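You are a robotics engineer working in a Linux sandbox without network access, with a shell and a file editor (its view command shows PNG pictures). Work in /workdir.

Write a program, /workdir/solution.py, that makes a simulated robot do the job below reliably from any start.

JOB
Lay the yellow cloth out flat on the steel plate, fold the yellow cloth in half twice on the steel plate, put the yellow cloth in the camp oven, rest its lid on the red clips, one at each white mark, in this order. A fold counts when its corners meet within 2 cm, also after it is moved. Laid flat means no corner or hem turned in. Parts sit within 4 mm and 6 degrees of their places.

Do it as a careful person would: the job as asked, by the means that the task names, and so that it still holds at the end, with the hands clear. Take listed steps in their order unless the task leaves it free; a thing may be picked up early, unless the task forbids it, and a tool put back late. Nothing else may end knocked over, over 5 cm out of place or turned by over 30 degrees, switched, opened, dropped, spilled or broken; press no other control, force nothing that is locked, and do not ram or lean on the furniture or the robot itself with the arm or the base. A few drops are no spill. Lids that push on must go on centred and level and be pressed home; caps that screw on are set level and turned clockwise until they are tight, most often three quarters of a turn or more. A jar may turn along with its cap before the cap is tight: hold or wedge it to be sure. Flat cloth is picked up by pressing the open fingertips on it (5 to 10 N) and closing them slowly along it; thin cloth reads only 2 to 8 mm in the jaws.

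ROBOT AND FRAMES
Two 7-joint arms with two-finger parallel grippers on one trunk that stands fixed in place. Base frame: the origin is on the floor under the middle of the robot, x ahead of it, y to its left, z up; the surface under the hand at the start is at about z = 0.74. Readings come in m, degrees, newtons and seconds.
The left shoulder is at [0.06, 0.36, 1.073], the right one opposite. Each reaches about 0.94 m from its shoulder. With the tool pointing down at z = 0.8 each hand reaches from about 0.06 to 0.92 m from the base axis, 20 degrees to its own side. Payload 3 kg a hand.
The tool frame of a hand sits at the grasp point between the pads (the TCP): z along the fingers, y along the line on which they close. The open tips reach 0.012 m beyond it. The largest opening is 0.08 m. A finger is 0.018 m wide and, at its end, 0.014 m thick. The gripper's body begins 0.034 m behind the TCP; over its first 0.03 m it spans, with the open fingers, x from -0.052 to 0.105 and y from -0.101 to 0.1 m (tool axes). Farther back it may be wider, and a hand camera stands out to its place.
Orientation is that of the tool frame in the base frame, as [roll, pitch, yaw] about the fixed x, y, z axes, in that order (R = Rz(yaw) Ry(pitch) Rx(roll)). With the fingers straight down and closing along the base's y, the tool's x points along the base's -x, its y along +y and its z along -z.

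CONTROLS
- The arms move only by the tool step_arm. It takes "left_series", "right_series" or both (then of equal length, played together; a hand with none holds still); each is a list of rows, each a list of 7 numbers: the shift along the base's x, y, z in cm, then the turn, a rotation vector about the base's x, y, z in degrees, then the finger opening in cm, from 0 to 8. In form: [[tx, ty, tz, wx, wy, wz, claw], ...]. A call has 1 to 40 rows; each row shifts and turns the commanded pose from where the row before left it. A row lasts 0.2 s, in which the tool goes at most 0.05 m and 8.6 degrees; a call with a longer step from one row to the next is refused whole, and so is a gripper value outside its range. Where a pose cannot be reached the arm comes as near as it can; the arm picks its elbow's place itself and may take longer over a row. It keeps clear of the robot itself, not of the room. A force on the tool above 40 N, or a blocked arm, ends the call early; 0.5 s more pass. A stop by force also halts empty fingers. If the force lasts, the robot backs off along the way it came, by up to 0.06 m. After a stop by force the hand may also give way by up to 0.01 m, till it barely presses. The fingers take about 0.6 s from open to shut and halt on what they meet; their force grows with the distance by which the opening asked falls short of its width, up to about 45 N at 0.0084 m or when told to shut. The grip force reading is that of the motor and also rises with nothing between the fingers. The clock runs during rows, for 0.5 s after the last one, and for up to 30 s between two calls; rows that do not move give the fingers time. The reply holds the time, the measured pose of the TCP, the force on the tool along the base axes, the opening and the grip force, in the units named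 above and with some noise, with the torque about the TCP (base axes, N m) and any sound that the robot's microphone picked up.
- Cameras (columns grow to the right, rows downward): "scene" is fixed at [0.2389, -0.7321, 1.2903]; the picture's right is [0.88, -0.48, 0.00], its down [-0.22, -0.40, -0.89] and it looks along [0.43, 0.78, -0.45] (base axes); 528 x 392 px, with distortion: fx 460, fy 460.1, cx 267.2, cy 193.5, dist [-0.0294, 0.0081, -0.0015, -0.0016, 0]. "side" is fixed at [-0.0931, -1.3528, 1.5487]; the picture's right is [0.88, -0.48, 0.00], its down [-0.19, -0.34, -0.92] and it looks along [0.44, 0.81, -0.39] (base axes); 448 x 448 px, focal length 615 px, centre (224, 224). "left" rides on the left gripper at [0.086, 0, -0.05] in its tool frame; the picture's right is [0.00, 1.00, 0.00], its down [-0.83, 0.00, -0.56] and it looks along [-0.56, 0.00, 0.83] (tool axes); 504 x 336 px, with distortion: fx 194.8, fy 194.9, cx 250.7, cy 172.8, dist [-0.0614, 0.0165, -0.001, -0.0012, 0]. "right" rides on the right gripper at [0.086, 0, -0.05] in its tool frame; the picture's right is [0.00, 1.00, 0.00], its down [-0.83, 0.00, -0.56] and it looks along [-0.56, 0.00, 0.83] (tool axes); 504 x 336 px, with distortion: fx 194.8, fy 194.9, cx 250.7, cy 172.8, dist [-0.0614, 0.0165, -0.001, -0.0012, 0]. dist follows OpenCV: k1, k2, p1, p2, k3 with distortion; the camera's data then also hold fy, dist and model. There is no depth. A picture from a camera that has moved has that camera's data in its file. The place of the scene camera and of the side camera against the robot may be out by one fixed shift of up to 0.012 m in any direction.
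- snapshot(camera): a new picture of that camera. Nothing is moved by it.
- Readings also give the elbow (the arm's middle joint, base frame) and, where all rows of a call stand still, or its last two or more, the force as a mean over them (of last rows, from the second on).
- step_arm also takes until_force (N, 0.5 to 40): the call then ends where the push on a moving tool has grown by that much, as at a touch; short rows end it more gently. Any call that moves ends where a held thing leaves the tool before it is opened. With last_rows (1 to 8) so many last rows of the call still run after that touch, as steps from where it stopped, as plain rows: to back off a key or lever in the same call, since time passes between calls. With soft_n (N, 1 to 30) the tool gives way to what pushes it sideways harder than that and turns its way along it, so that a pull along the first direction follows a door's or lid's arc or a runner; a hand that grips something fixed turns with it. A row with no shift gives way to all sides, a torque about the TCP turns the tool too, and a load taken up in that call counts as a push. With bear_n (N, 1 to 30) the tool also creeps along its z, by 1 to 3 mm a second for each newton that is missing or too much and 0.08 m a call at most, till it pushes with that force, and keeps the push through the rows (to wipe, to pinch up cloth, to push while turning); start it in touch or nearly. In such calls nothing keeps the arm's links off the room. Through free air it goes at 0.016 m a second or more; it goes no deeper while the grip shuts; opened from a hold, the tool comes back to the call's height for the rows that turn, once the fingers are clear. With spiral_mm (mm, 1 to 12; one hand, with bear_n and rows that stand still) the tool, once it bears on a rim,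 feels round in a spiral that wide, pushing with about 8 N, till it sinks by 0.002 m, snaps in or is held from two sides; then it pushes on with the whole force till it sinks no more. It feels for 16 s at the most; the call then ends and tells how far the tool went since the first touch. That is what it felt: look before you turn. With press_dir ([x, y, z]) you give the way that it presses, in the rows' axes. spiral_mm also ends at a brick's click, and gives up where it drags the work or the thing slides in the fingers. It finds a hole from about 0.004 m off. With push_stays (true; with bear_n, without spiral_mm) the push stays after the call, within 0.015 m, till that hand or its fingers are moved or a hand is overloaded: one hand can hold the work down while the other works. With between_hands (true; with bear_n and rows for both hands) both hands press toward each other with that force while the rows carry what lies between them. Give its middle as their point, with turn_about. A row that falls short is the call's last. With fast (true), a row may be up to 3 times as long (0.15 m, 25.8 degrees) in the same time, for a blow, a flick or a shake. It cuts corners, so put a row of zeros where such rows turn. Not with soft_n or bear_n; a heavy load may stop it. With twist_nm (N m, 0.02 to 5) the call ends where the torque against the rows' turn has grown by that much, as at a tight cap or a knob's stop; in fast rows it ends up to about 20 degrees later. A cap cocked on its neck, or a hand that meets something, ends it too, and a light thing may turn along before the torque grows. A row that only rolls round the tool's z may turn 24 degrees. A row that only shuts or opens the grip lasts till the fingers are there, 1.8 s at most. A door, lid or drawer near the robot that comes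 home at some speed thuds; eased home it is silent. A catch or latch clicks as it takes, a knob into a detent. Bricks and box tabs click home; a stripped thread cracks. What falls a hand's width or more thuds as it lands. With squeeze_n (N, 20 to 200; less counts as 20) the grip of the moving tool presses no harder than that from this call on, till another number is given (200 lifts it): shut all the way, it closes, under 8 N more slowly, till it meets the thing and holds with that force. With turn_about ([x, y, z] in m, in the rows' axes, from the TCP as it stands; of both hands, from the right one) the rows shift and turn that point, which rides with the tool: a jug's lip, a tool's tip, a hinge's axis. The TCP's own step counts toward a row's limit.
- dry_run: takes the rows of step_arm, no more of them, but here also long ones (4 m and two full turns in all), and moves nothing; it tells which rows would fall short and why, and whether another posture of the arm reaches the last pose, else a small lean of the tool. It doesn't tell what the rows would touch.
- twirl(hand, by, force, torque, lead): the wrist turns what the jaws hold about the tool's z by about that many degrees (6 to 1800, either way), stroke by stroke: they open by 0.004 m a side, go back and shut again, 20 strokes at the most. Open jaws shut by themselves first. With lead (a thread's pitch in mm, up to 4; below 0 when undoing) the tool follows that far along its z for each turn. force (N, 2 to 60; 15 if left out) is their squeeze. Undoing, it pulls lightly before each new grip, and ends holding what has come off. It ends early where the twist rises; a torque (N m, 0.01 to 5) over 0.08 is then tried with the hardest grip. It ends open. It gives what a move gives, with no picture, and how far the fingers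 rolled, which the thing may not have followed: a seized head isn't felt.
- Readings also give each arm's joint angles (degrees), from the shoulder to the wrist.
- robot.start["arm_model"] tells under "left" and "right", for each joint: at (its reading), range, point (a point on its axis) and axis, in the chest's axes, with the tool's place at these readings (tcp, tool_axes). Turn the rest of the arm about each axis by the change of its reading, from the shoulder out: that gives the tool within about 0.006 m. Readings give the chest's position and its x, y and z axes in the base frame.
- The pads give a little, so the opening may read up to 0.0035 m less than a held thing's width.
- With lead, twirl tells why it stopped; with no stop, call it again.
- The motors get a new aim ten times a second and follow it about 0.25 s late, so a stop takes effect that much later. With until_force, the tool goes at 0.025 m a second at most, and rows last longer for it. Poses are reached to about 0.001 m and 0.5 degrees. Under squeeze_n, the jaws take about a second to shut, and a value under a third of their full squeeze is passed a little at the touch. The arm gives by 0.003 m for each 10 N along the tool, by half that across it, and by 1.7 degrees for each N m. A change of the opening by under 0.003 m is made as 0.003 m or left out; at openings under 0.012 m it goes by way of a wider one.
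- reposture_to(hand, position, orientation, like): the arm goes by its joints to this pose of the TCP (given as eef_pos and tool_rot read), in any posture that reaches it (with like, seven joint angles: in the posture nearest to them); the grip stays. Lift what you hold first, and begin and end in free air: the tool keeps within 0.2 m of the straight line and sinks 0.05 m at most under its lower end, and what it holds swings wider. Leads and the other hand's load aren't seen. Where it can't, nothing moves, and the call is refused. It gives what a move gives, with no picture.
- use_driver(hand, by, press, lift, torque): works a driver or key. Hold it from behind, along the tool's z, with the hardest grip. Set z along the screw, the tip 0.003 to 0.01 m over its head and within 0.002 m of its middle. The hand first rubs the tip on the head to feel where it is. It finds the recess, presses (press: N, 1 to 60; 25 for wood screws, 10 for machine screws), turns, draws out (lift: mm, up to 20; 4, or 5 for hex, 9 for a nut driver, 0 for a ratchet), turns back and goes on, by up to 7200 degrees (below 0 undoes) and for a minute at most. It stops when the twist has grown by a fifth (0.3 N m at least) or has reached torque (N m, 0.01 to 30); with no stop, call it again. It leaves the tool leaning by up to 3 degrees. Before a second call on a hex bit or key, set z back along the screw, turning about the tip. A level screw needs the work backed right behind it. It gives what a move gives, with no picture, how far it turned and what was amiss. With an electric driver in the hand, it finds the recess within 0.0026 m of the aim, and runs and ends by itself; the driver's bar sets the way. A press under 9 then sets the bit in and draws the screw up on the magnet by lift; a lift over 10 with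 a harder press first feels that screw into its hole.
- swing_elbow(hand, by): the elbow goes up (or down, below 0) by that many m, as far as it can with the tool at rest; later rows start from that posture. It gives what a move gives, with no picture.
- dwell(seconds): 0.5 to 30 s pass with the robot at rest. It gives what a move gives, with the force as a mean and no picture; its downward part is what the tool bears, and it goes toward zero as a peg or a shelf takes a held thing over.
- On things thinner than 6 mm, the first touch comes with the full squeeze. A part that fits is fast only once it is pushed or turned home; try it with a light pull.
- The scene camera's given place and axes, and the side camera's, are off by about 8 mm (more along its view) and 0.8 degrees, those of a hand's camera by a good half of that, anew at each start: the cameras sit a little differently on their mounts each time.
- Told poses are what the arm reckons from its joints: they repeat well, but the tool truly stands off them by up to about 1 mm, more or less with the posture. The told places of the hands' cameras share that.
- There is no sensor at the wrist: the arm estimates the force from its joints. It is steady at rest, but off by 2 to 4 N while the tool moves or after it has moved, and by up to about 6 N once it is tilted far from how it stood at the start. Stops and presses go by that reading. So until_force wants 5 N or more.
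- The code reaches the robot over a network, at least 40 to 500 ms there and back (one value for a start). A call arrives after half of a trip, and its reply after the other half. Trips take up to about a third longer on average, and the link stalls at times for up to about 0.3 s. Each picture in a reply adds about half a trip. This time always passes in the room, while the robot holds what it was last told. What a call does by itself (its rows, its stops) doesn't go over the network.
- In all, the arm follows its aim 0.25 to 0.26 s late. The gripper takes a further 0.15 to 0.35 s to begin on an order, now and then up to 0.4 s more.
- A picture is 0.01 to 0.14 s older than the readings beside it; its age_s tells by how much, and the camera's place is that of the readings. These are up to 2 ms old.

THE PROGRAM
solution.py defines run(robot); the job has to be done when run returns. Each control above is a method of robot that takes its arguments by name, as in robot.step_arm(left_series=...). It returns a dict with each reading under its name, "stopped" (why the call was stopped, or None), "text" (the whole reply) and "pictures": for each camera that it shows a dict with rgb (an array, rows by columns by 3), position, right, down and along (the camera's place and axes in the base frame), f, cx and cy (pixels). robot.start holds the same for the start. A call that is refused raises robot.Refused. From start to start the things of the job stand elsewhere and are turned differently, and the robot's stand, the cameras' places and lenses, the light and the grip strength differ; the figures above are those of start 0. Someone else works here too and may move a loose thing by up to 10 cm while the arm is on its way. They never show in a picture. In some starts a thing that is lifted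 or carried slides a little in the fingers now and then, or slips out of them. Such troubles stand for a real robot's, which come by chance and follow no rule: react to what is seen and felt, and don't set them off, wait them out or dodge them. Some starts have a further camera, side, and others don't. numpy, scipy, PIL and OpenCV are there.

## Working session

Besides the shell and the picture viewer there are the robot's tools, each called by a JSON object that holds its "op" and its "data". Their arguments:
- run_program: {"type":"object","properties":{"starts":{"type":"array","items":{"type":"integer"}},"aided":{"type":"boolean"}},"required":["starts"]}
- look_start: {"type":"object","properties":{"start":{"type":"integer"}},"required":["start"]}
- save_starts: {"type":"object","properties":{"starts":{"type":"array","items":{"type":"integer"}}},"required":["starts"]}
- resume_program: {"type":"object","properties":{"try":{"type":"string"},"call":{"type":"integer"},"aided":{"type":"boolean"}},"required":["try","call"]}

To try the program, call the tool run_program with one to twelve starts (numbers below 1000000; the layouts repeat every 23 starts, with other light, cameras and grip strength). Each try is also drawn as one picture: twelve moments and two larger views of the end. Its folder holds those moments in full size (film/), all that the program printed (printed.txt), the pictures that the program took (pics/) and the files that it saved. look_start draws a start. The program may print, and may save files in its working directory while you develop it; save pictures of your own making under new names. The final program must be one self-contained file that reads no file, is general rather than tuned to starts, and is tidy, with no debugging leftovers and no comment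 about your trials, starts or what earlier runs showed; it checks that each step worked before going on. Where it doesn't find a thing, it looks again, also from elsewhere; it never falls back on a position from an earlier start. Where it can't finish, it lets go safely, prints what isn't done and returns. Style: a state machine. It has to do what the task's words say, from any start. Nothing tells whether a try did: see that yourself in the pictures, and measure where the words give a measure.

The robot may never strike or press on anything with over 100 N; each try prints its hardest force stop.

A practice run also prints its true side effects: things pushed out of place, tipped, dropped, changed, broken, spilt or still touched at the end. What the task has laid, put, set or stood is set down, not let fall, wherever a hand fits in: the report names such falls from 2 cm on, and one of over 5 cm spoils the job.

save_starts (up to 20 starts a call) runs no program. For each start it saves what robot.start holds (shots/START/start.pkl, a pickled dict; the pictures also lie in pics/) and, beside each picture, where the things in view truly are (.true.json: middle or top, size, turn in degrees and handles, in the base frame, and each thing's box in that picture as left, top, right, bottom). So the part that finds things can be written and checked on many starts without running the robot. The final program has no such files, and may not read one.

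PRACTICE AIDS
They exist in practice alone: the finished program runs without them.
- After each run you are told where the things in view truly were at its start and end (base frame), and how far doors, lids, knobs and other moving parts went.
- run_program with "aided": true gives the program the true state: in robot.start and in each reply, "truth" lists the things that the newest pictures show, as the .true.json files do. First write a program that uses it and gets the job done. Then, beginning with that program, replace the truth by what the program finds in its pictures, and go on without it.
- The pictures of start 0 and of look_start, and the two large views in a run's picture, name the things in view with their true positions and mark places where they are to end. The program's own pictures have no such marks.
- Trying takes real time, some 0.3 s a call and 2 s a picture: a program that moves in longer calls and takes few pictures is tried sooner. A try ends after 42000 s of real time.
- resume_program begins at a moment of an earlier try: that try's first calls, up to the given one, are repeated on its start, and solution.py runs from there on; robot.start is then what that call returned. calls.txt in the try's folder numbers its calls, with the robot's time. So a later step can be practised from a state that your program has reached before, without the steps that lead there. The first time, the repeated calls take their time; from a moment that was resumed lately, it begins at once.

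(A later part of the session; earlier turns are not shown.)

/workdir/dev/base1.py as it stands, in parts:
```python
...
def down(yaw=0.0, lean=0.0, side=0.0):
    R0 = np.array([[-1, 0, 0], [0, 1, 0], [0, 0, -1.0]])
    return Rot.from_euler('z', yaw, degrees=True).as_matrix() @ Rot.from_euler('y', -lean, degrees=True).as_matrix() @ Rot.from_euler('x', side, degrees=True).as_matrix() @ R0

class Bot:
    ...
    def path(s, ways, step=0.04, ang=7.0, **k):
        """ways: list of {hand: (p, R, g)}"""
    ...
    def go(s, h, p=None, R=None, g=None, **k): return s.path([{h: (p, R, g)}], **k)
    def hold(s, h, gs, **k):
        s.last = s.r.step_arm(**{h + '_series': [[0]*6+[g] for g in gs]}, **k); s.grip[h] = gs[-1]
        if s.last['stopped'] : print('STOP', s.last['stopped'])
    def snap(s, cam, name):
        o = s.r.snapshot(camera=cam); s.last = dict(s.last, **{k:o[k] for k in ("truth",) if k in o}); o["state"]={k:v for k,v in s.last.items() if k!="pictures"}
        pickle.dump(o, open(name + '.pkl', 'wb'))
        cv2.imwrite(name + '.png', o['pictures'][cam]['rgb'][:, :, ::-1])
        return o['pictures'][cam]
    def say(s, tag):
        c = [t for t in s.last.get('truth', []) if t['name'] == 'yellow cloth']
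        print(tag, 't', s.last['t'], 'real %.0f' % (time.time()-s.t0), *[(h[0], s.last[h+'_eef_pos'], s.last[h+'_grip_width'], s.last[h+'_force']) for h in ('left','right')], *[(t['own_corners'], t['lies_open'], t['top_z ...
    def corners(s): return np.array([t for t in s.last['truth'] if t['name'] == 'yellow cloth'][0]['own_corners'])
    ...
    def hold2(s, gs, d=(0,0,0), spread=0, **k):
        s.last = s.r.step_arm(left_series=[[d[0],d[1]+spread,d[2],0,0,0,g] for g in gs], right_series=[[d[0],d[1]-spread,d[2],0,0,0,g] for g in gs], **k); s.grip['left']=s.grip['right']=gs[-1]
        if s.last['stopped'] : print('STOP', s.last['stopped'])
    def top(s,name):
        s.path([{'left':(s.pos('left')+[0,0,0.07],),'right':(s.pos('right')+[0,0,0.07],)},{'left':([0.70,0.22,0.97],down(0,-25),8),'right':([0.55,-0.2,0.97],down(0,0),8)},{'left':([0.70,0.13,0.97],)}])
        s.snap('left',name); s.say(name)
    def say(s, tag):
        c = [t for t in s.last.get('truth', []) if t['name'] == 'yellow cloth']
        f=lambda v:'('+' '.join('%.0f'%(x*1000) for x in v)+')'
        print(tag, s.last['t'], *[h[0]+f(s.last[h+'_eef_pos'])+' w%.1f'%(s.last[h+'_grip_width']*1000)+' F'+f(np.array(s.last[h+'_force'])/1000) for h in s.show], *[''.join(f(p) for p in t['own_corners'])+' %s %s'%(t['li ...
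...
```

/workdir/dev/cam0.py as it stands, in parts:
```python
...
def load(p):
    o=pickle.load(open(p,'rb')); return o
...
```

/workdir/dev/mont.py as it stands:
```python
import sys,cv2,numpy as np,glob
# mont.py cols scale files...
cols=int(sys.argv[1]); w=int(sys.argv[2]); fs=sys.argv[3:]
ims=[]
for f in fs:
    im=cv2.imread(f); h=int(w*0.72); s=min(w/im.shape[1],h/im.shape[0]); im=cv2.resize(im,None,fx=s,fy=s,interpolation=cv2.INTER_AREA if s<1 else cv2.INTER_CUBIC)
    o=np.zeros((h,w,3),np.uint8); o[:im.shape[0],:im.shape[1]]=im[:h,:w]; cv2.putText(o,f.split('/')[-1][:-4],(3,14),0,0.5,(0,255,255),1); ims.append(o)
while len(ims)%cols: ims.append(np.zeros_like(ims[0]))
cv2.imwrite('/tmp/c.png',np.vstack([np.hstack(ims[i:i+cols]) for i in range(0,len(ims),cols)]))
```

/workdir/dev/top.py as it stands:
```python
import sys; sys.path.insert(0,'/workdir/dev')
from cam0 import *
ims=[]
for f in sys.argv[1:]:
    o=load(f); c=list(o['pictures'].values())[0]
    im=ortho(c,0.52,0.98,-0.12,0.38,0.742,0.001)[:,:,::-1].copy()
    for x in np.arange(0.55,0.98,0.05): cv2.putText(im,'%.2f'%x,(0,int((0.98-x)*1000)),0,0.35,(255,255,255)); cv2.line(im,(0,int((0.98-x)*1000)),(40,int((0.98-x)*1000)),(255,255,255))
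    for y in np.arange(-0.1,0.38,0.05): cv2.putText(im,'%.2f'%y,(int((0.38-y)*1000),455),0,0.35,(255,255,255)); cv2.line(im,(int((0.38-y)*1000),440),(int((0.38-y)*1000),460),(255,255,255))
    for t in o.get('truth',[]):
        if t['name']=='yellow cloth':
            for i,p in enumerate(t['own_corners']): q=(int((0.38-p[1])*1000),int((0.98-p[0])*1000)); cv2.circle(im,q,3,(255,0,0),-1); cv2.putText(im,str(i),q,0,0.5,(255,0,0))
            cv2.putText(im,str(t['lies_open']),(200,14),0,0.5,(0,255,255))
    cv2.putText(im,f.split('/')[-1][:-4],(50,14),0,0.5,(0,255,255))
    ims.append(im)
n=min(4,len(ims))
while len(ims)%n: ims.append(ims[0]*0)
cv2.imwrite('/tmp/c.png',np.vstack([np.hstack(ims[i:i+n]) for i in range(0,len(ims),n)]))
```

```bash
cd /workdir; python -c "
import json
for t in json.load(open('shots/0/pics/000_scene.true.json'))['things']: print(t)
"; python dev/top.py runs/007_start0/p0.pkl runs/010_start0/top.pkl runs/012_start0/top.pkl runs/013_start0/top.pkl runs/014_start0/top.pkl runs/015_start0/top.pkl; cp /tmp/c.png /tmp/d.png; python dev/mont.py 4 480 runs/011_start0/{a0,a1,a2,b0}.png runs/013_start0/a{0,1,2,3}.png runs/014_start0/a{0,1,2,3}.png runs/015_start0/a{0,2,3,4}.png
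```

```text
{'name': 'yellow cloth', 'centre': [0.676, 0.537, 0.759], 'corners': [[0.727, 0.469, 0.748], [0.74, 0.556, 0.769], [0.602, 0.611, 0.741], [0.601, 0.477, 0.753]], 'top_z': 0.793, 'own_corners': [[0.672, 0.545, 0.741], [0.682, 0.451, 0.746], [0.697, 0.455, 0.763], [0.602, 0.611, 0.741]], 'lies_open': 0.29, 'box': [170, 133, 226, 164]}
{'name': 'steel plate', 'top': [0.765, 0.085, 0.74], 'size': [0.37, 0.37], 'yaw': -90.0}
{'name': 'oven', 'top': [0.825, -0.208, 0.766], 'size': [0.189, 0.189], 'yaw': -99.0}
{'name': 'camp oven', 'centre': [0.825, -0.208, 0.786], 'size': [0.26, 0.292, 0.092], 'yaw': -99.0, 'tilt': 0, 'foot_top_z': [0.74, 0.832], 'box': [333, 193, 485, 297]}
{'name': 'rim clip', 'centre': [0.591, -0.112, 0.76], 'size': [0.02, 0.013, 0.02], 'yaw': -87.0, 'tilt': 0, 'foot_top_z': [0.75, 0.77], 'box': [272, 257, 284, 272]}
{'name': 'rim clip', 'centre': [0.594, -0.166, 0.76], 'size': [0.02, 0.013, 0.02], 'yaw': -87.0, 'tilt': 0, 'foot_top_z': [0.75, 0.77], 'box': [288, 271, 300, 288]}
{'name': 'rim clip', 'centre': [0.597, -0.22, 0.76], 'size': [0.02, 0.013, 0.02], 'yaw': -87.0, 'tilt': 0, 'foot_top_z': [0.75, 0.77], 'box': [304, 287, 318, 305]}
{'name': 'rim clip', 'centre': [0.6, -0.274, 0.76], 'size': [0.02, 0.013, 0.02], 'yaw': -87.0, 'tilt': 0, 'foot_top_z': [0.75, 0.77], 'box': [323, 305, 337, 323]}
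{'name': 'rim clip', 'centre': [0.603, -0.328, 0.76], 'size': [0.02, 0.013, 0.02], 'yaw': -87.0, 'tilt': 0, 'foot_top_z': [0.75, 0.77], 'box': [345, 325, 360, 345]}
{'name': 'camp oven lid', 'centre': [0.945, 0.444, 0.766], 'size': [0.272, 0.272, 0.052], 'yaw': -88.0, 'tilt': 0, 'foot_top_z': [0.74, 0.792], 'handles': [[0.945, 0.444, 0.784]], 'box': [246, 126, 333, 162]}
{'name': 'clip board', 'centre': [0.597, -0.22, 0.752], 'size': [0.26, 0.044, 0.025], 'yaw': -87.0, 'tilt': 0, 'foot_top_z': [0.74, 0.765], 'box': [262, 263, 371, 358]}
```

View /tmp/d.png

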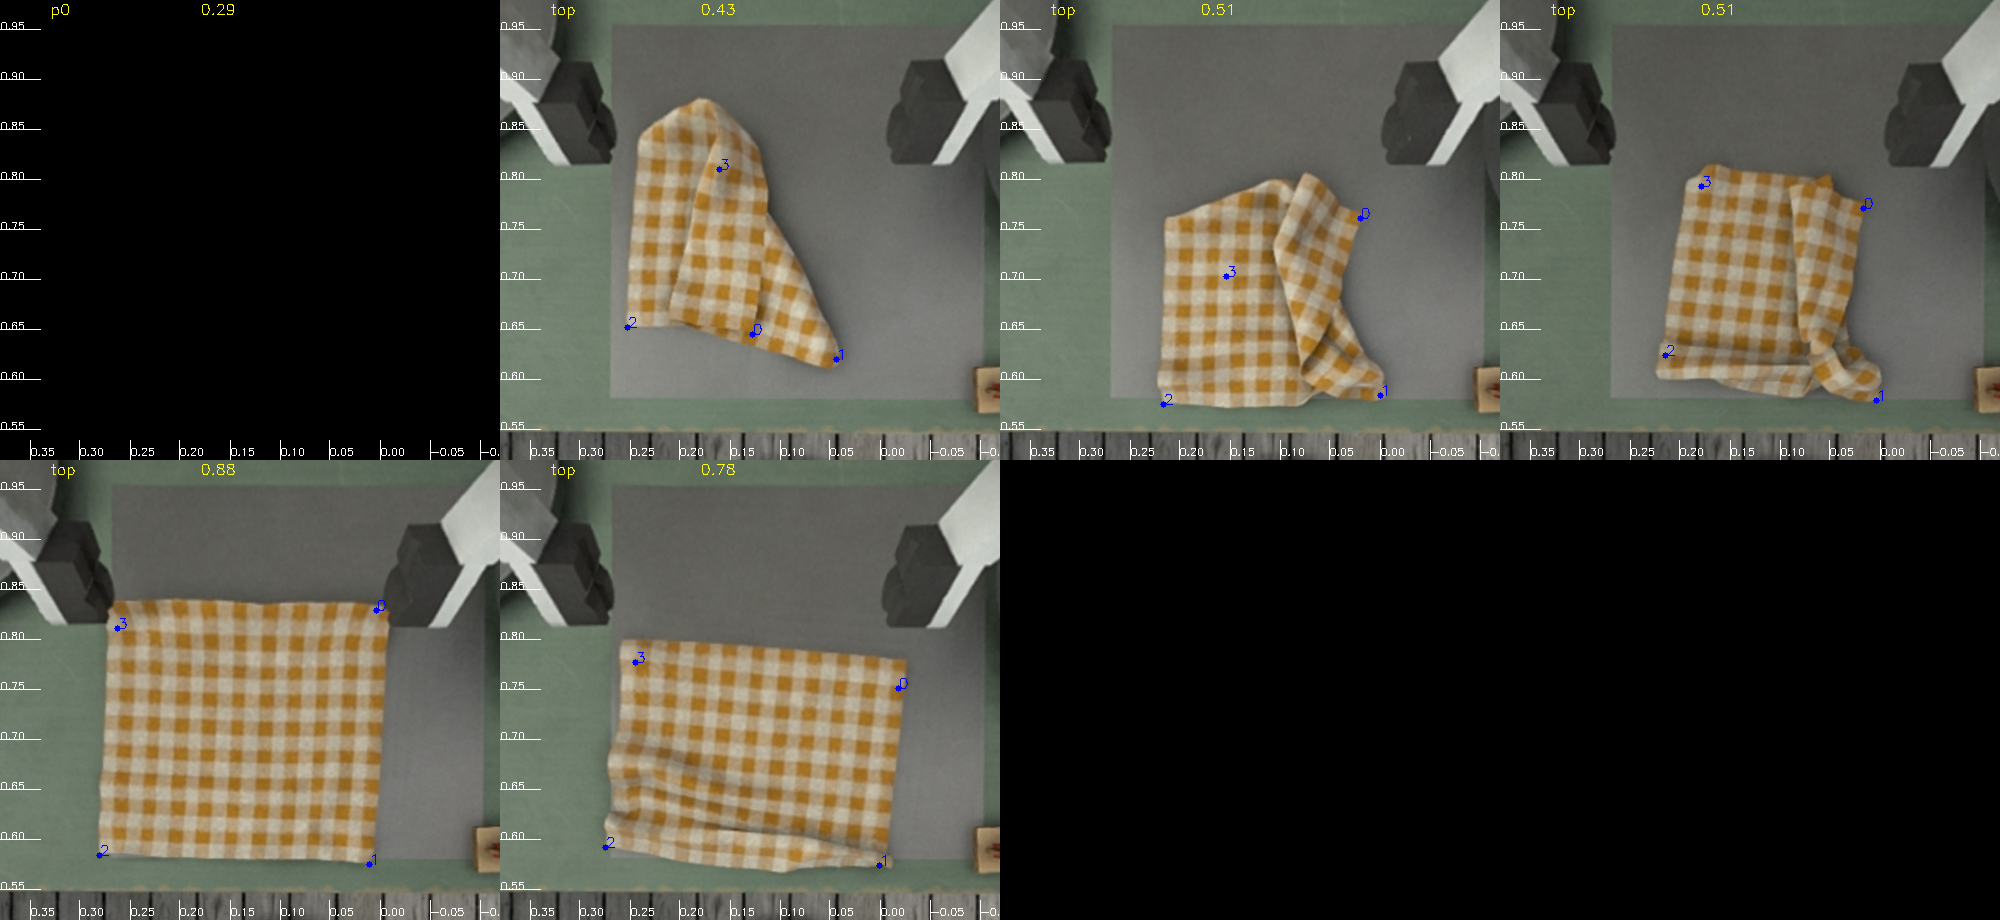

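View /tmp/c.png

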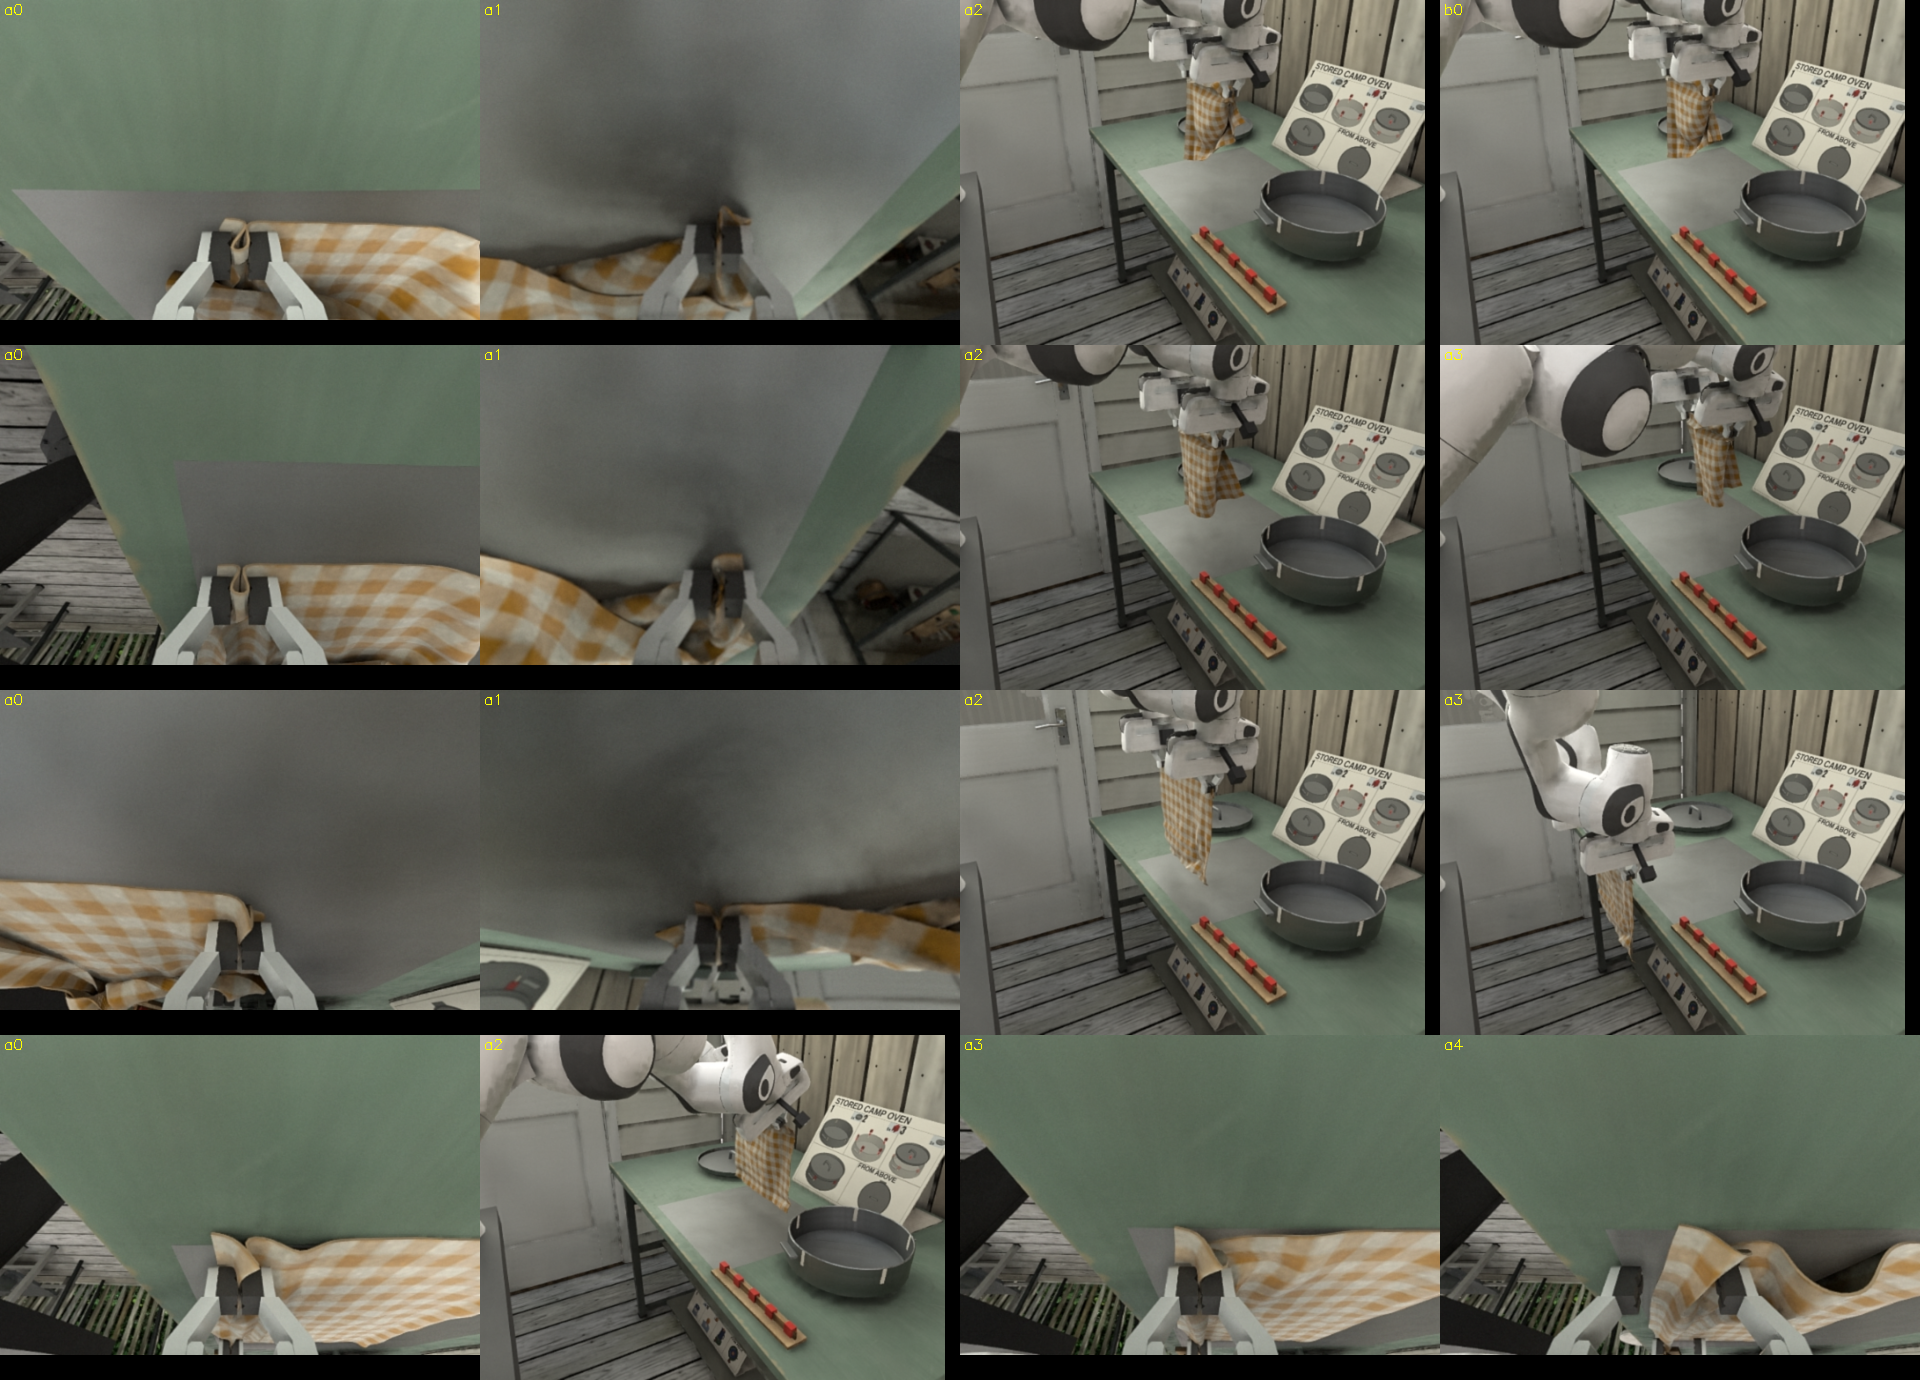

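```bash
cd /workdir; cat >> dev/base1.py <<'EOF'
def pair(x,z,d,yc=0.135,l=10,f=0,g=None,sk=0):
    F=Rot.from_euler('y',-f,degrees=True).as_matrix()
    return {'left':([x+sk,yc+d/2,z],F@down(-90,l),g),'right':([x-sk,yc-d/2,z],F@down(-90,-l),g)}
EOF
cat > dev/exp6.py <<'EOF'
def run(robot):
    b = Bot(robot)
    d=0.22
    b.go('left',[0.65,0.28,0.97],down(-90,10))
    b.path([pair(0.606,0.9,d+0.05,0.146,g=4),pair(0.606,0.80,d,0.146,sk=0.0035),pair(0.606,0.757,d,0.146,sk=0.0035)])
    print(b.last['right_joint angles'],b.last['left_joint angles'])
    b.hold2([4]*4,bear_n=7); b.say('press')
    b.hold2([3.5,3,2.5,2,1.5,1,0.5,0],d=(0.25,0,0),bear_n=7); b.hold2([0],bear_n=7); b.say('shut')
    b.snap('left','a0'); b.snap('right','a1')
    if min(b.last['left_grip_width'],b.last['right_grip_width'])<0.001: return
    b.path([pair(0.62,0.83,d,0.14),pair(0.60,0.95,d,0.135),pair(0.50,0.99,d,0.135),pair(0.49,0.90,d,0.135)],step=0.04)
    b.say('hang'); b.snap('scene','a2')
    b.path([pair(0.56,0.86,d),pair(0.70,0.81,d,f=5),pair(0.78,0.79,d,f=12),pair(0.815,0.77,d,f=20)],step=0.03); b.say('dragged')
    print(b.last['right_joint angles'],b.last['left_joint angles'])
    b.snap('left','a3')
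    b.hold2([1,2,3,4,5,6,7,7],d=(0.3,0,0.2)); b.say('open'); b.snap('left','a4')
    b.top('top')
EOF
cat dev/base1.py dev/exp6.py > solution.py
```

```text
(no output)
```

{"op": "resume_program", "data": {"try": "014_start0", "call": 91, "aided": true}}

```text
start 0: the program ran to its end; ended at 197 s after 15 calls; force stops 0; side effects: none; picture: runs/018_start0/film.png
truly, at the start (base frame, m): yellow cloth middle [0.676, 0.537, 0.759], its own corners [[0.672, 0.545, 0.741], [0.682, 0.451, 0.746], [0.697, 0.455, 0.763], [0.602, 0.611, 0.741]], 29% lying open; steel plate top [0.765, 0.085, 0.74], turned -90.0 degrees; oven top [0.825, -0.208, 0.766], turned -99.0 degrees; camp oven middle [0.825, -0.208, 0.786], turned -99.0 degrees; rim clip middle [0.591, -0.112, 0.76], turned -87.0 degrees; rim clip middle [0.594, -0.166, 0.76], turned -87.0 degrees; rim clip middle [0.597, -0.22, 0.76], turned -87.0 degrees; rim clip middle [0.6, -0.274, 0.76], turned -87.0 degrees; rim clip middle [0.603, -0.328, 0.76], turned -87.0 degrees; camp oven lid middle [0.945, 0.444, 0.766], turned -88.0 degrees; clip board middle [0.597, -0.22, 0.752], turned -87.0 degrees
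truly, at the end (base frame, m): yellow cloth middle [0.738, 0.131, 0.743], its own corners [[0.609, -0.007, 0.742], [0.807, 0.004, 0.747], [0.826, 0.273, 0.744], [0.616, 0.258, 0.752]], 86% lying open; steel plate top [0.765, 0.085, 0.74], turned -90.0 degrees; oven top [0.837, -0.22, 0.766], turned -105.0 degrees; camp oven middle [0.837, -0.22, 0.786], turned -105.0 degrees; rim clip middle [0.591, -0.112, 0.76], turned -87.0 degrees; rim clip middle [0.594, -0.166, 0.76], turned -87.0 degrees; rim clip middle [0.597, -0.22, 0.76], turned -87.0 degrees; rim clip middle [0.6, -0.274, 0.76], turned -87.0 degrees; rim clip middle [0.603, -0.328, 0.76], turned -87.0 degrees; camp oven lid middle [0.945, 0.444, 0.766], turned -88.0 degrees; clip board middle [0.597, -0.22, 0.752], turned -87.0 degrees
[37.7, 46.6, -2.2, 99.8, 20.7, 29.1, 108.5] [4.2, 34.8, 5.8, 122.9, 18.6, 22.1, -98.4]
press 178.7 l(611 256 755) w39.9 F(-2 0 8) r(604 37 755) w39.9 F(-0 -1 7) (830 4 741)(577 11 741)(586 281 741)(811 263 745) 0.87 0.768
shut 181.6 l(630 256 755) w2.3 F(-1 1 7) r(623 38 755) w2.3 F(-2 0 6) (827 2 741)(609 19 750)(617 280 741)(811 263 744) 0.78 0.768
hang 184.7 l(490 245 896) w2.3 F(0 1 2) r(490 24 895) w2.3 F(0 1 -0) (519 -4 651)(477 0 875)(490 270 869)(493 254 659) 0.16 0.895
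dragged 188.0 l(816 246 770) w2.3 F(0 1 0) r(816 26 770) w2.3 F(1 1 -1) (608 -7 742)(810 2 746)(818 271 744)(615 258 752) 0.82 0.771
[34.9, 75.3, -14.7, 50.0, 21.5, 34.6, 106.6] [5.5, 55.6, 3.9, 86.0, 14.3, 18.0, -97.4]
open 192.2 l(839 245 786) w70.3 F(1 1 1) r(837 25 787) w69.9 F(0 0 -1) (609 -7 742)(807 4 747)(826 273 744)(616 258 752) 0.86 0.764
top 197.0 l(700 129 970) w80.2 F(-1 -1 1) r(550 -200 969) w80.2 F(1 1 -1) (609 -7 742)(807 4 747)(826 273 744)(616 258 752) 0.86 0.764
```

```bash
cd /workdir; python dev/top.py runs/018_start0/top.pkl; cp /tmp/c.png /tmp/d.png; python dev/mont.py 3 560 runs/018_start0/a{0,1,2,3,4}.png /tmp/d.png
```

```text
(no output)
```

View /tmp/c.png

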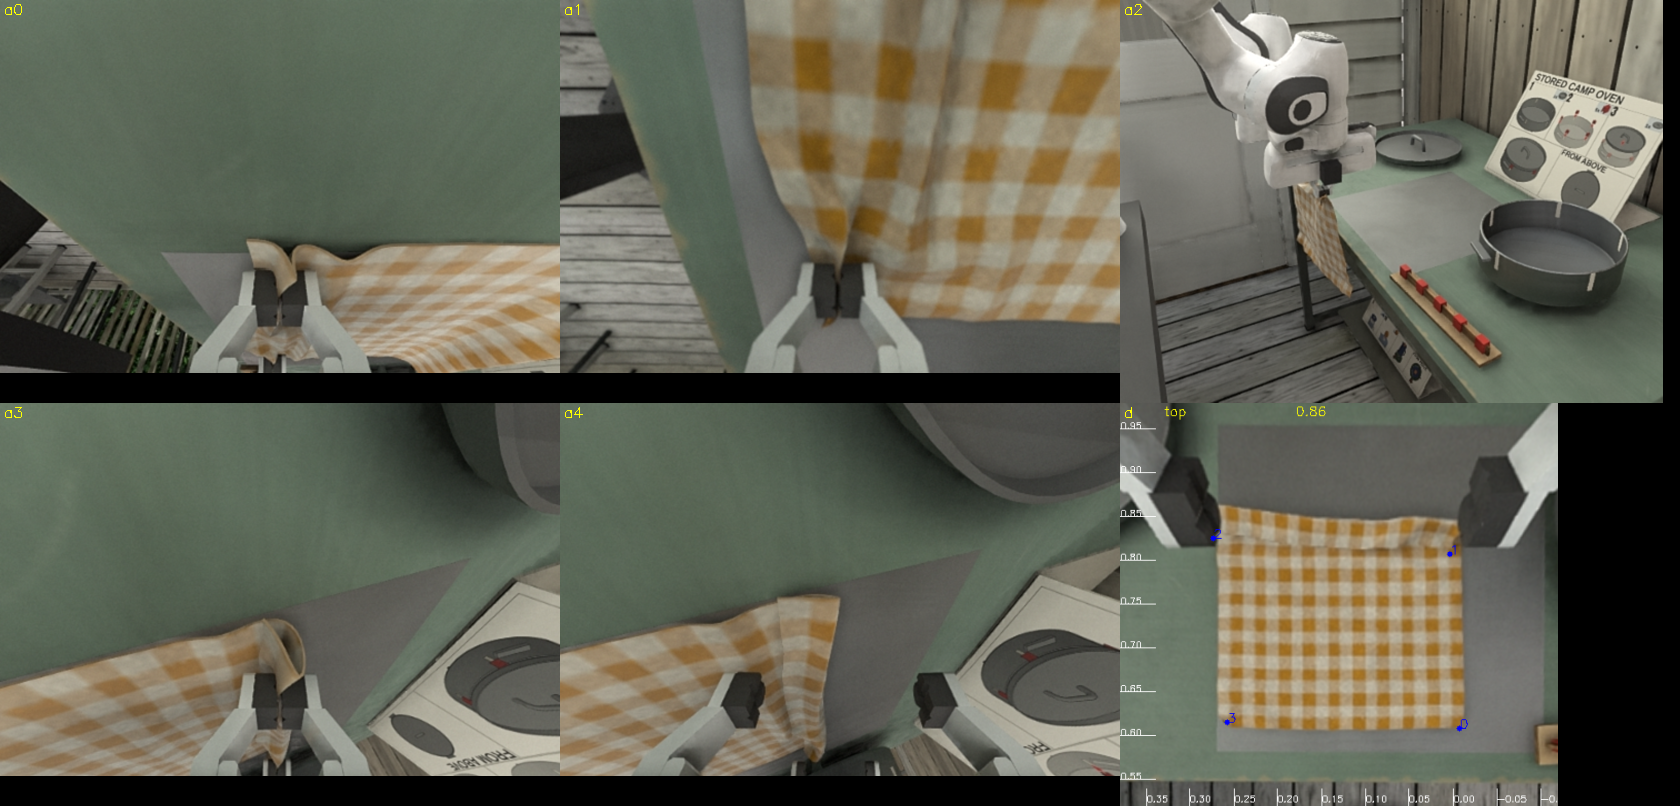

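```bash
cd /workdir; cat > dev/exp7.py <<'EOF'
def run(robot):
    b = Bot(robot)
    d=0.22; G=0.2
    b.go('left',[0.65,0.28,0.97],down(-90,10))
    b.path([pair(0.633,0.9,d+0.05,0.13,g=4),pair(0.633,0.80,d,0.13)])
    b.snap('left','a0')
    b.path([pair(0.633,0.757,d,0.13)])
    b.hold2([4]*4,bear_n=7); b.say('press')
    b.hold2([3.5,3,2.5,2,1.5,1,0.5,G],d=(0.25,0,0),bear_n=7); b.hold2([G],bear_n=7); b.say('shut'); print(b.last['left_grasp_force'],b.last['right_grasp_force'])
    b.path([pair(0.68,0.83,d,0.13),pair(0.74,0.95,d,0.135,f=15),pair(0.82,1.01,d,0.135,f=35),pair(0.87,1.01,d,0.135,f=45)],step=0.04)
    b.path([pair(0.89,1.0,d,0.135,f=50)],step=0.007);b.say('hang')
    b.hold2([G]*5)
    b.say('hang'); b.snap('scene','a1')
    b.path([pair(0.885,0.985,d,f=50),pair(0.82,0.95,d,f=35)],step=0.02); b.say('touched')
    b.path([pair(0.74,0.87,d,f=15),pair(0.66,0.79,d,f=0),pair(0.63,0.757,d)],step=0.03); b.say('dragged')
    b.snap('left','a2')
    b.hold2([G]*2,bear_n=3); b.hold2([0.7,1.2,1.7,2.2,2.7,3.2,3.7,4.2,4.5],d=(-0.27,0,0),bear_n=3); b.say('open'); b.snap('left','a3')
    b.top('top')
EOF
cat dev/base1.py dev/exp7.py > solution.py; cat runs/018_start0/calls.txt | tail -3
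```

```text
104 192.3 s snapshot
105 197.0 s step_arm
106 197.0 s snapshot
```

{"op": "resume_program", "data": {"try": "018_start0", "call": 106, "aided": true}}

```text
start 0: the program ran to its end; ended at 229 s after 19 calls; force stops 0; side effects: none; picture: runs/019_start0/film.png
truly, at the start (base frame, m): yellow cloth middle [0.676, 0.537, 0.759], its own corners [[0.672, 0.545, 0.741], [0.682, 0.451, 0.746], [0.697, 0.455, 0.763], [0.602, 0.611, 0.741]], 29% lying open; steel plate top [0.765, 0.085, 0.74], turned -90.0 degrees; oven top [0.825, -0.208, 0.766], turned -99.0 degrees; camp oven middle [0.825, -0.208, 0.786], turned -99.0 degrees; rim clip middle [0.591, -0.112, 0.76], turned -87.0 degrees; rim clip middle [0.594, -0.166, 0.76], turned -87.0 degrees; rim clip middle [0.597, -0.22, 0.76], turned -87.0 degrees; rim clip middle [0.6, -0.274, 0.76], turned -87.0 degrees; rim clip middle [0.603, -0.328, 0.76], turned -87.0 degrees; camp oven lid middle [0.945, 0.444, 0.766], turned -88.0 degrees; clip board middle [0.597, -0.22, 0.752], turned -87.0 degrees
truly, at the end (base frame, m): yellow cloth middle [0.727, 0.147, 0.742], its own corners [[0.603, 0.004, 0.746], [0.866, 0.02, 0.749], [0.856, 0.294, 0.741], [0.589, 0.263, 0.751]], 98% lying open; steel plate top [0.765, 0.085, 0.74], turned -90.0 degrees; oven top [0.837, -0.22, 0.766], turned -105.0 degrees; camp oven middle [0.837, -0.22, 0.786], turned -105.0 degrees; rim clip middle [0.591, -0.112, 0.76], turned -87.0 degrees; rim clip middle [0.594, -0.166, 0.76], turned -87.0 degrees; rim clip middle [0.597, -0.22, 0.76], turned -87.0 degrees; rim clip middle [0.6, -0.274, 0.76], turned -87.0 degrees; rim clip middle [0.603, -0.328, 0.76], turned -87.0 degrees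; camp oven lid middle [0.945, 0.444, 0.766], turned -88.0 degrees; clip board middle [0.597, -0.22, 0.752], turned -87.0 degrees
press 206.6 l(633 239 755) w39.9 F(0 2 5) r(634 21 755) w39.9 F(3 2 7) (609 -5 742)(807 4 747)(826 273 744)(618 257 750) 0.86 0.764
STOP stopped in row 8 (left hand): the held thing left the tool; the commanded pose is now the measured one
shut 209.7 l(652 238 755) w3.0 F(0 1 5) r(653 22 755) w2.7 F(0 -1 6) (648 -2 741)(803 5 747)(821 274 744)(640 259 749) 0.75 0.764
3.8 3.2
hang 214.1 l(890 245 1001) w2.7 F(0 1 -1) r(889 25 1000) w2.7 F(2 -1 -1) (899 1 987)(925 29 751)(930 296 766)(890 262 979) 0.12 0.999
hang 215.7 l(890 245 1000) w2.7 F(0 1 -1) r(889 25 1000) w2.7 F(2 -1 -1) (899 1 987)(924 28 751)(936 295 766)(890 262 979) 0.12 0.998
touched 217.3 l(819 245 950) w2.7 F(1 1 -1) r(820 25 950) w2.7 F(1 0 -1) (826 1 934)(915 28 749)(898 296 741)(814 262 929) 0.33 0.948
dragged 219.9 l(630 245 757) w2.7 F(0 1 0) r(630 25 758) w2.7 F(1 2 -0) (626 1 743)(875 26 749)(859 299 741)(617 264 750) 0.93 0.755
open 223.8 l(606 244 755) w44.5 F(0 2 3) r(606 26 755) w45.6 F(1 1 3) (604 5 745)(866 20 749)(856 294 741)(586 260 751) 0.98 0.751
top 229.1 l(700 131 970) w77.5 F(-0 -0 0) r(549 -200 970) w77.5 F(1 0 -0) (603 4 746)(866 20 749)(856 294 741)(589 263 751) 0.98 0.751
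```

```bash
cd /workdir; R=$(ls -d runs/* | tail -1); python dev/top.py $R/top.pkl; cp /tmp/c.png /tmp/d.png; python dev/mont.py 3 560 $R/a{0,1,2,3}.png /tmp/d.png
```

```text
(no output)
```

View /tmp/c.png

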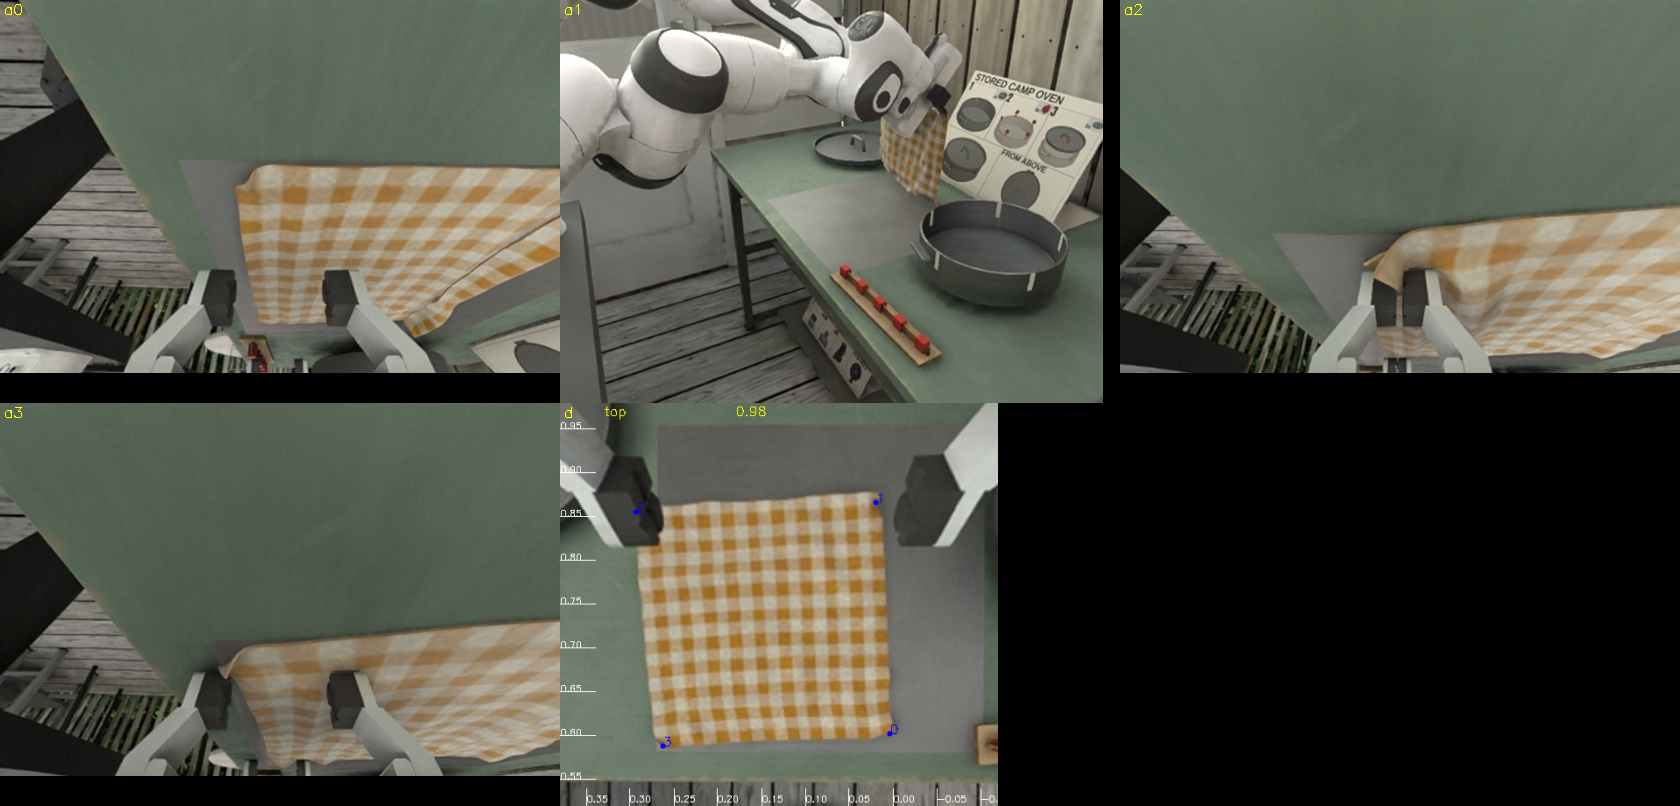

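```bash
cd /workdir; cat > dev/exp8.py <<'EOF'
def run(robot):
    b = Bot(robot)
    C=np.array([[603,4],[866,20],[856,294],[589,263]])/1000
    pr=(C[0]+C[1])/2; pl=(C[2]+C[3])/2; u=(pl-pr)/np.linalg.norm(pl-pr)
    pr=pr+u*0.03; pl=pl-u*0.03; d=np.linalg.norm(pl-pr); yaw=np.degrees(np.arctan2(u[1],u[0]))-90
    def at(z,g=None): return {'left':([*pl,z],down(-90+yaw,10),g),'right':([*pr,z],down(-90+yaw,-10),g)}
    b.go('left',[0.70,0.28,0.97],down(-90,10))
    b.path([at(0.9,4),at(0.8),at(0.757)])
    b.hold2([4]*4,bear_n=7); b.say('press')
    b.hold2([3.5,3,2.5,2,1.5,1,0.5,0.1,0.1],bear_n=7); b.say('shut'); print(b.last['left_grasp_force'],b.last['right_grasp_force'])
    b.snap('left','a0')
    b.path([at(0.85),pair(0.77,0.92,d,0.12,f=10)],step=0.025)
    b.hold2([0.1]*2); b.say('hang'); b.snap('scene','a1')
    b.path([pair(0.77,0.895,d,0.12,f=10),pair(0.72,0.865,d,0.12)],step=0.02); b.say('touched')
    b.path([pair(0.62,0.765,d,0.12)],step=0.025); b.say('dragged'); b.snap('left','a2')
    b.hold2([1,2,3,4,4],d=(0,0,0.3)); b.say('open'); b.snap('left','a3')
    b.top('top')
    C=b.corners()[:,:2]
    # fold 2 with the left hand
    m=C.mean(0); hem=(C[2]+C[3])/2-(C[0]+C[1])/2; u=hem/np.linalg.norm(hem); n=np.array([u[1],-u[0]]); yaw=np.degrees(np.arctan2(n[1],n[0]))
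    p=m-n*0.06
    b.path([{'left':([*p,0.82],down(yaw),5)},{'left':([*p,0.765],)}])
    b.hold('left',[5]*4,bear_n=8); b.say('press')
    b.hold('left',[4.5,4,3.5,3,2.5,2,1.5,1,0.5,0.1,0.1],bear_n=8); b.say('shut'); b.snap('left','a4')
    b.path([{'left':([*p,0.85],)},{'left':([0.69,0.17,0.92],down(0))}],step=0.025)
    b.hold('left',[0.1]*2); b.say('hang'); b.snap('scene','a5')
    b.path([{'left':([0.69,0.17,0.895],)},{'left':([0.69,0.12,0.865],)},{'left':([0.69,0.02,0.772],)}],step=0.02); b.say('dragged'); b.snap('left','a6')
    b.go('left',[0.69,0.02,0.785],g=5,step=0.004); b.say('open')
    b.top('top2')
EOF
cat dev/base1.py dev/exp8.py > solution.py; cat runs/019_start0/calls.txt | tail -1
```

```text
125 229.1 s snapshot
```

{"op": "resume_program", "data": {"try": "019_start0", "call": 125, "aided": true}}

```text
start 0: the program ran to its end; ended at 276 s after 27 calls; force stops 0; side effects: none; picture: runs/020_start0/film.png
truly, at the start (base frame, m): yellow cloth middle [0.676, 0.537, 0.759], its own corners [[0.672, 0.545, 0.741], [0.682, 0.451, 0.746], [0.697, 0.455, 0.763], [0.602, 0.611, 0.741]], 29% lying open; steel plate top [0.765, 0.085, 0.74], turned -90.0 degrees; oven top [0.825, -0.208, 0.766], turned -99.0 degrees; camp oven middle [0.825, -0.208, 0.786], turned -99.0 degrees; rim clip middle [0.591, -0.112, 0.76], turned -87.0 degrees; rim clip middle [0.594, -0.166, 0.76], turned -87.0 degrees; rim clip middle [0.597, -0.22, 0.76], turned -87.0 degrees; rim clip middle [0.6, -0.274, 0.76], turned -87.0 degrees; rim clip middle [0.603, -0.328, 0.76], turned -87.0 degrees; camp oven lid middle [0.945, 0.444, 0.766], turned -88.0 degrees; clip board middle [0.597, -0.22, 0.752], turned -87.0 degrees
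truly, at the end (base frame, m): yellow cloth middle [0.694, 0.061, 0.749], its own corners [[0.739, 0.134, 0.741], [0.746, 0.083, 0.741], [0.782, 0.122, 0.741], [0.734, 0.124, 0.744]], 28% lying open; steel plate top [0.765, 0.085, 0.74], turned -90.0 degrees; oven top [0.837, -0.22, 0.766], turned -105.0 degrees; camp oven middle [0.837, -0.22, 0.786], turned -105.0 degrees; rim clip middle [0.591, -0.112, 0.76], turned -87.0 degrees; rim clip middle [0.594, -0.166, 0.76], turned -87.0 degrees; rim clip middle [0.597, -0.22, 0.76], turned -87.0 degrees; rim clip middle [0.6, -0.274, 0.76], turned -87.0 degrees; rim clip middle [0.603, -0.328, 0.76], turned -87.0 degrees; camp oven lid middle [0.945, 0.444, 0.766], turned -88.0 degrees; clip board middle [0.597, -0.22, 0.752], turned -87.0 degrees
press 238.8 l(724 249 755) w39.5 F(-0 2 7) r(735 43 755) w39.5 F(-0 -0 7) (603 4 746)(867 21 749)(856 294 741)(589 263 751) 0.97 0.751
shut 242.7 l(724 248 755) w1.9 F(0 1 8) r(735 44 755) w1.9 F(0 1 6) (622 2 745)(850 21 749)(839 295 741)(607 266 751) 0.86 0.76
44.6 45.2
hang 246.8 l(769 223 916) w1.9 F(1 2 0) r(769 16 913) w1.9 F(1 0 -2) (766 -14 780)(796 -6 784)(785 262 781)(752 243 785) 0.11 0.916
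touched 248.8 l(720 224 865) w1.9 F(0 1 0) r(720 16 865) w1.9 F(-0 1 -1) (728 -16 741)(742 -9 741)(749 260 741)(712 242 741) 0.16 0.865
dragged 251.1 l(620 223 765) w1.9 F(0 1 1) r(620 16 766) w1.9 F(1 1 -0) (728 -15 744)(734 -9 756)(743 260 741)(711 238 741) 0.47 0.766
open 252.7 l(620 223 780) w39.9 F(1 1 1) r(620 18 780) w40.7 F(0 -0 -1) (727 -16 744)(733 -10 756)(743 260 741)(711 238 741) 0.49 0.762
top 257.2 l(700 130 969) w79.8 F(-2 0 1) r(551 -200 970) w77.5 F(1 1 -1) (727 -16 744)(733 -10 756)(743 260 741)(711 238 741) 0.49 0.762
press 260.4 l(669 117 755) w49.8 F(-0 1 1) r(551 -200 970) w77.5 F(0 1 -1) (727 -16 744)(733 -10 756)(743 260 741)(711 238 741) 0.49 0.762
shut 264.9 l(670 117 754) w3.4 F(-1 2 9) r(551 -200 970) w77.5 F(0 1 -1) (727 -1 745)(735 12 758)(745 235 742)(714 220 741) 0.42 0.784
hang 268.1 l(689 171 916) w3.0 F(1 1 0) r(551 -200 970) w77.5 F(-0 1 -1) (739 165 775)(751 153 801)(738 212 790)(736 169 788) 0.1 0.924
dragged 271.3 l(689 19 771) w3.0 F(-0 1 -0) r(551 -200 969) w77.5 F(1 1 -1) (739 134 741)(746 83 741)(782 121 741)(734 123 744) 0.25 0.791
open 272.7 l(690 20 785) w50.2 F(1 1 1) r(551 -200 970) w77.5 F(1 1 -1) (739 134 741)(746 83 741)(782 122 741)(734 124 744) 0.28 0.774
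top2 275.5 l(700 131 971) w80.2 F(0 0 0) r(550 -200 969) w77.5 F(1 1 -2) (739 134 741)(746 83 741)(782 122 741)(734 124 744) 0.28 0.775
```

```bash
cd /workdir; R=$(ls -d runs/* | tail -1); python dev/top.py $R/top.pkl; cp /tmp/c.png /tmp/d.png;python dev/top.py $R/top2.pkl; cp /tmp/c.png /tmp/e.png; python dev/mont.py 3 560 $R/a{0,1,2,3}.png /tmp/d.png $R/a{4,5,6}.png /tmp/e.png
```

```text
(no output)
```

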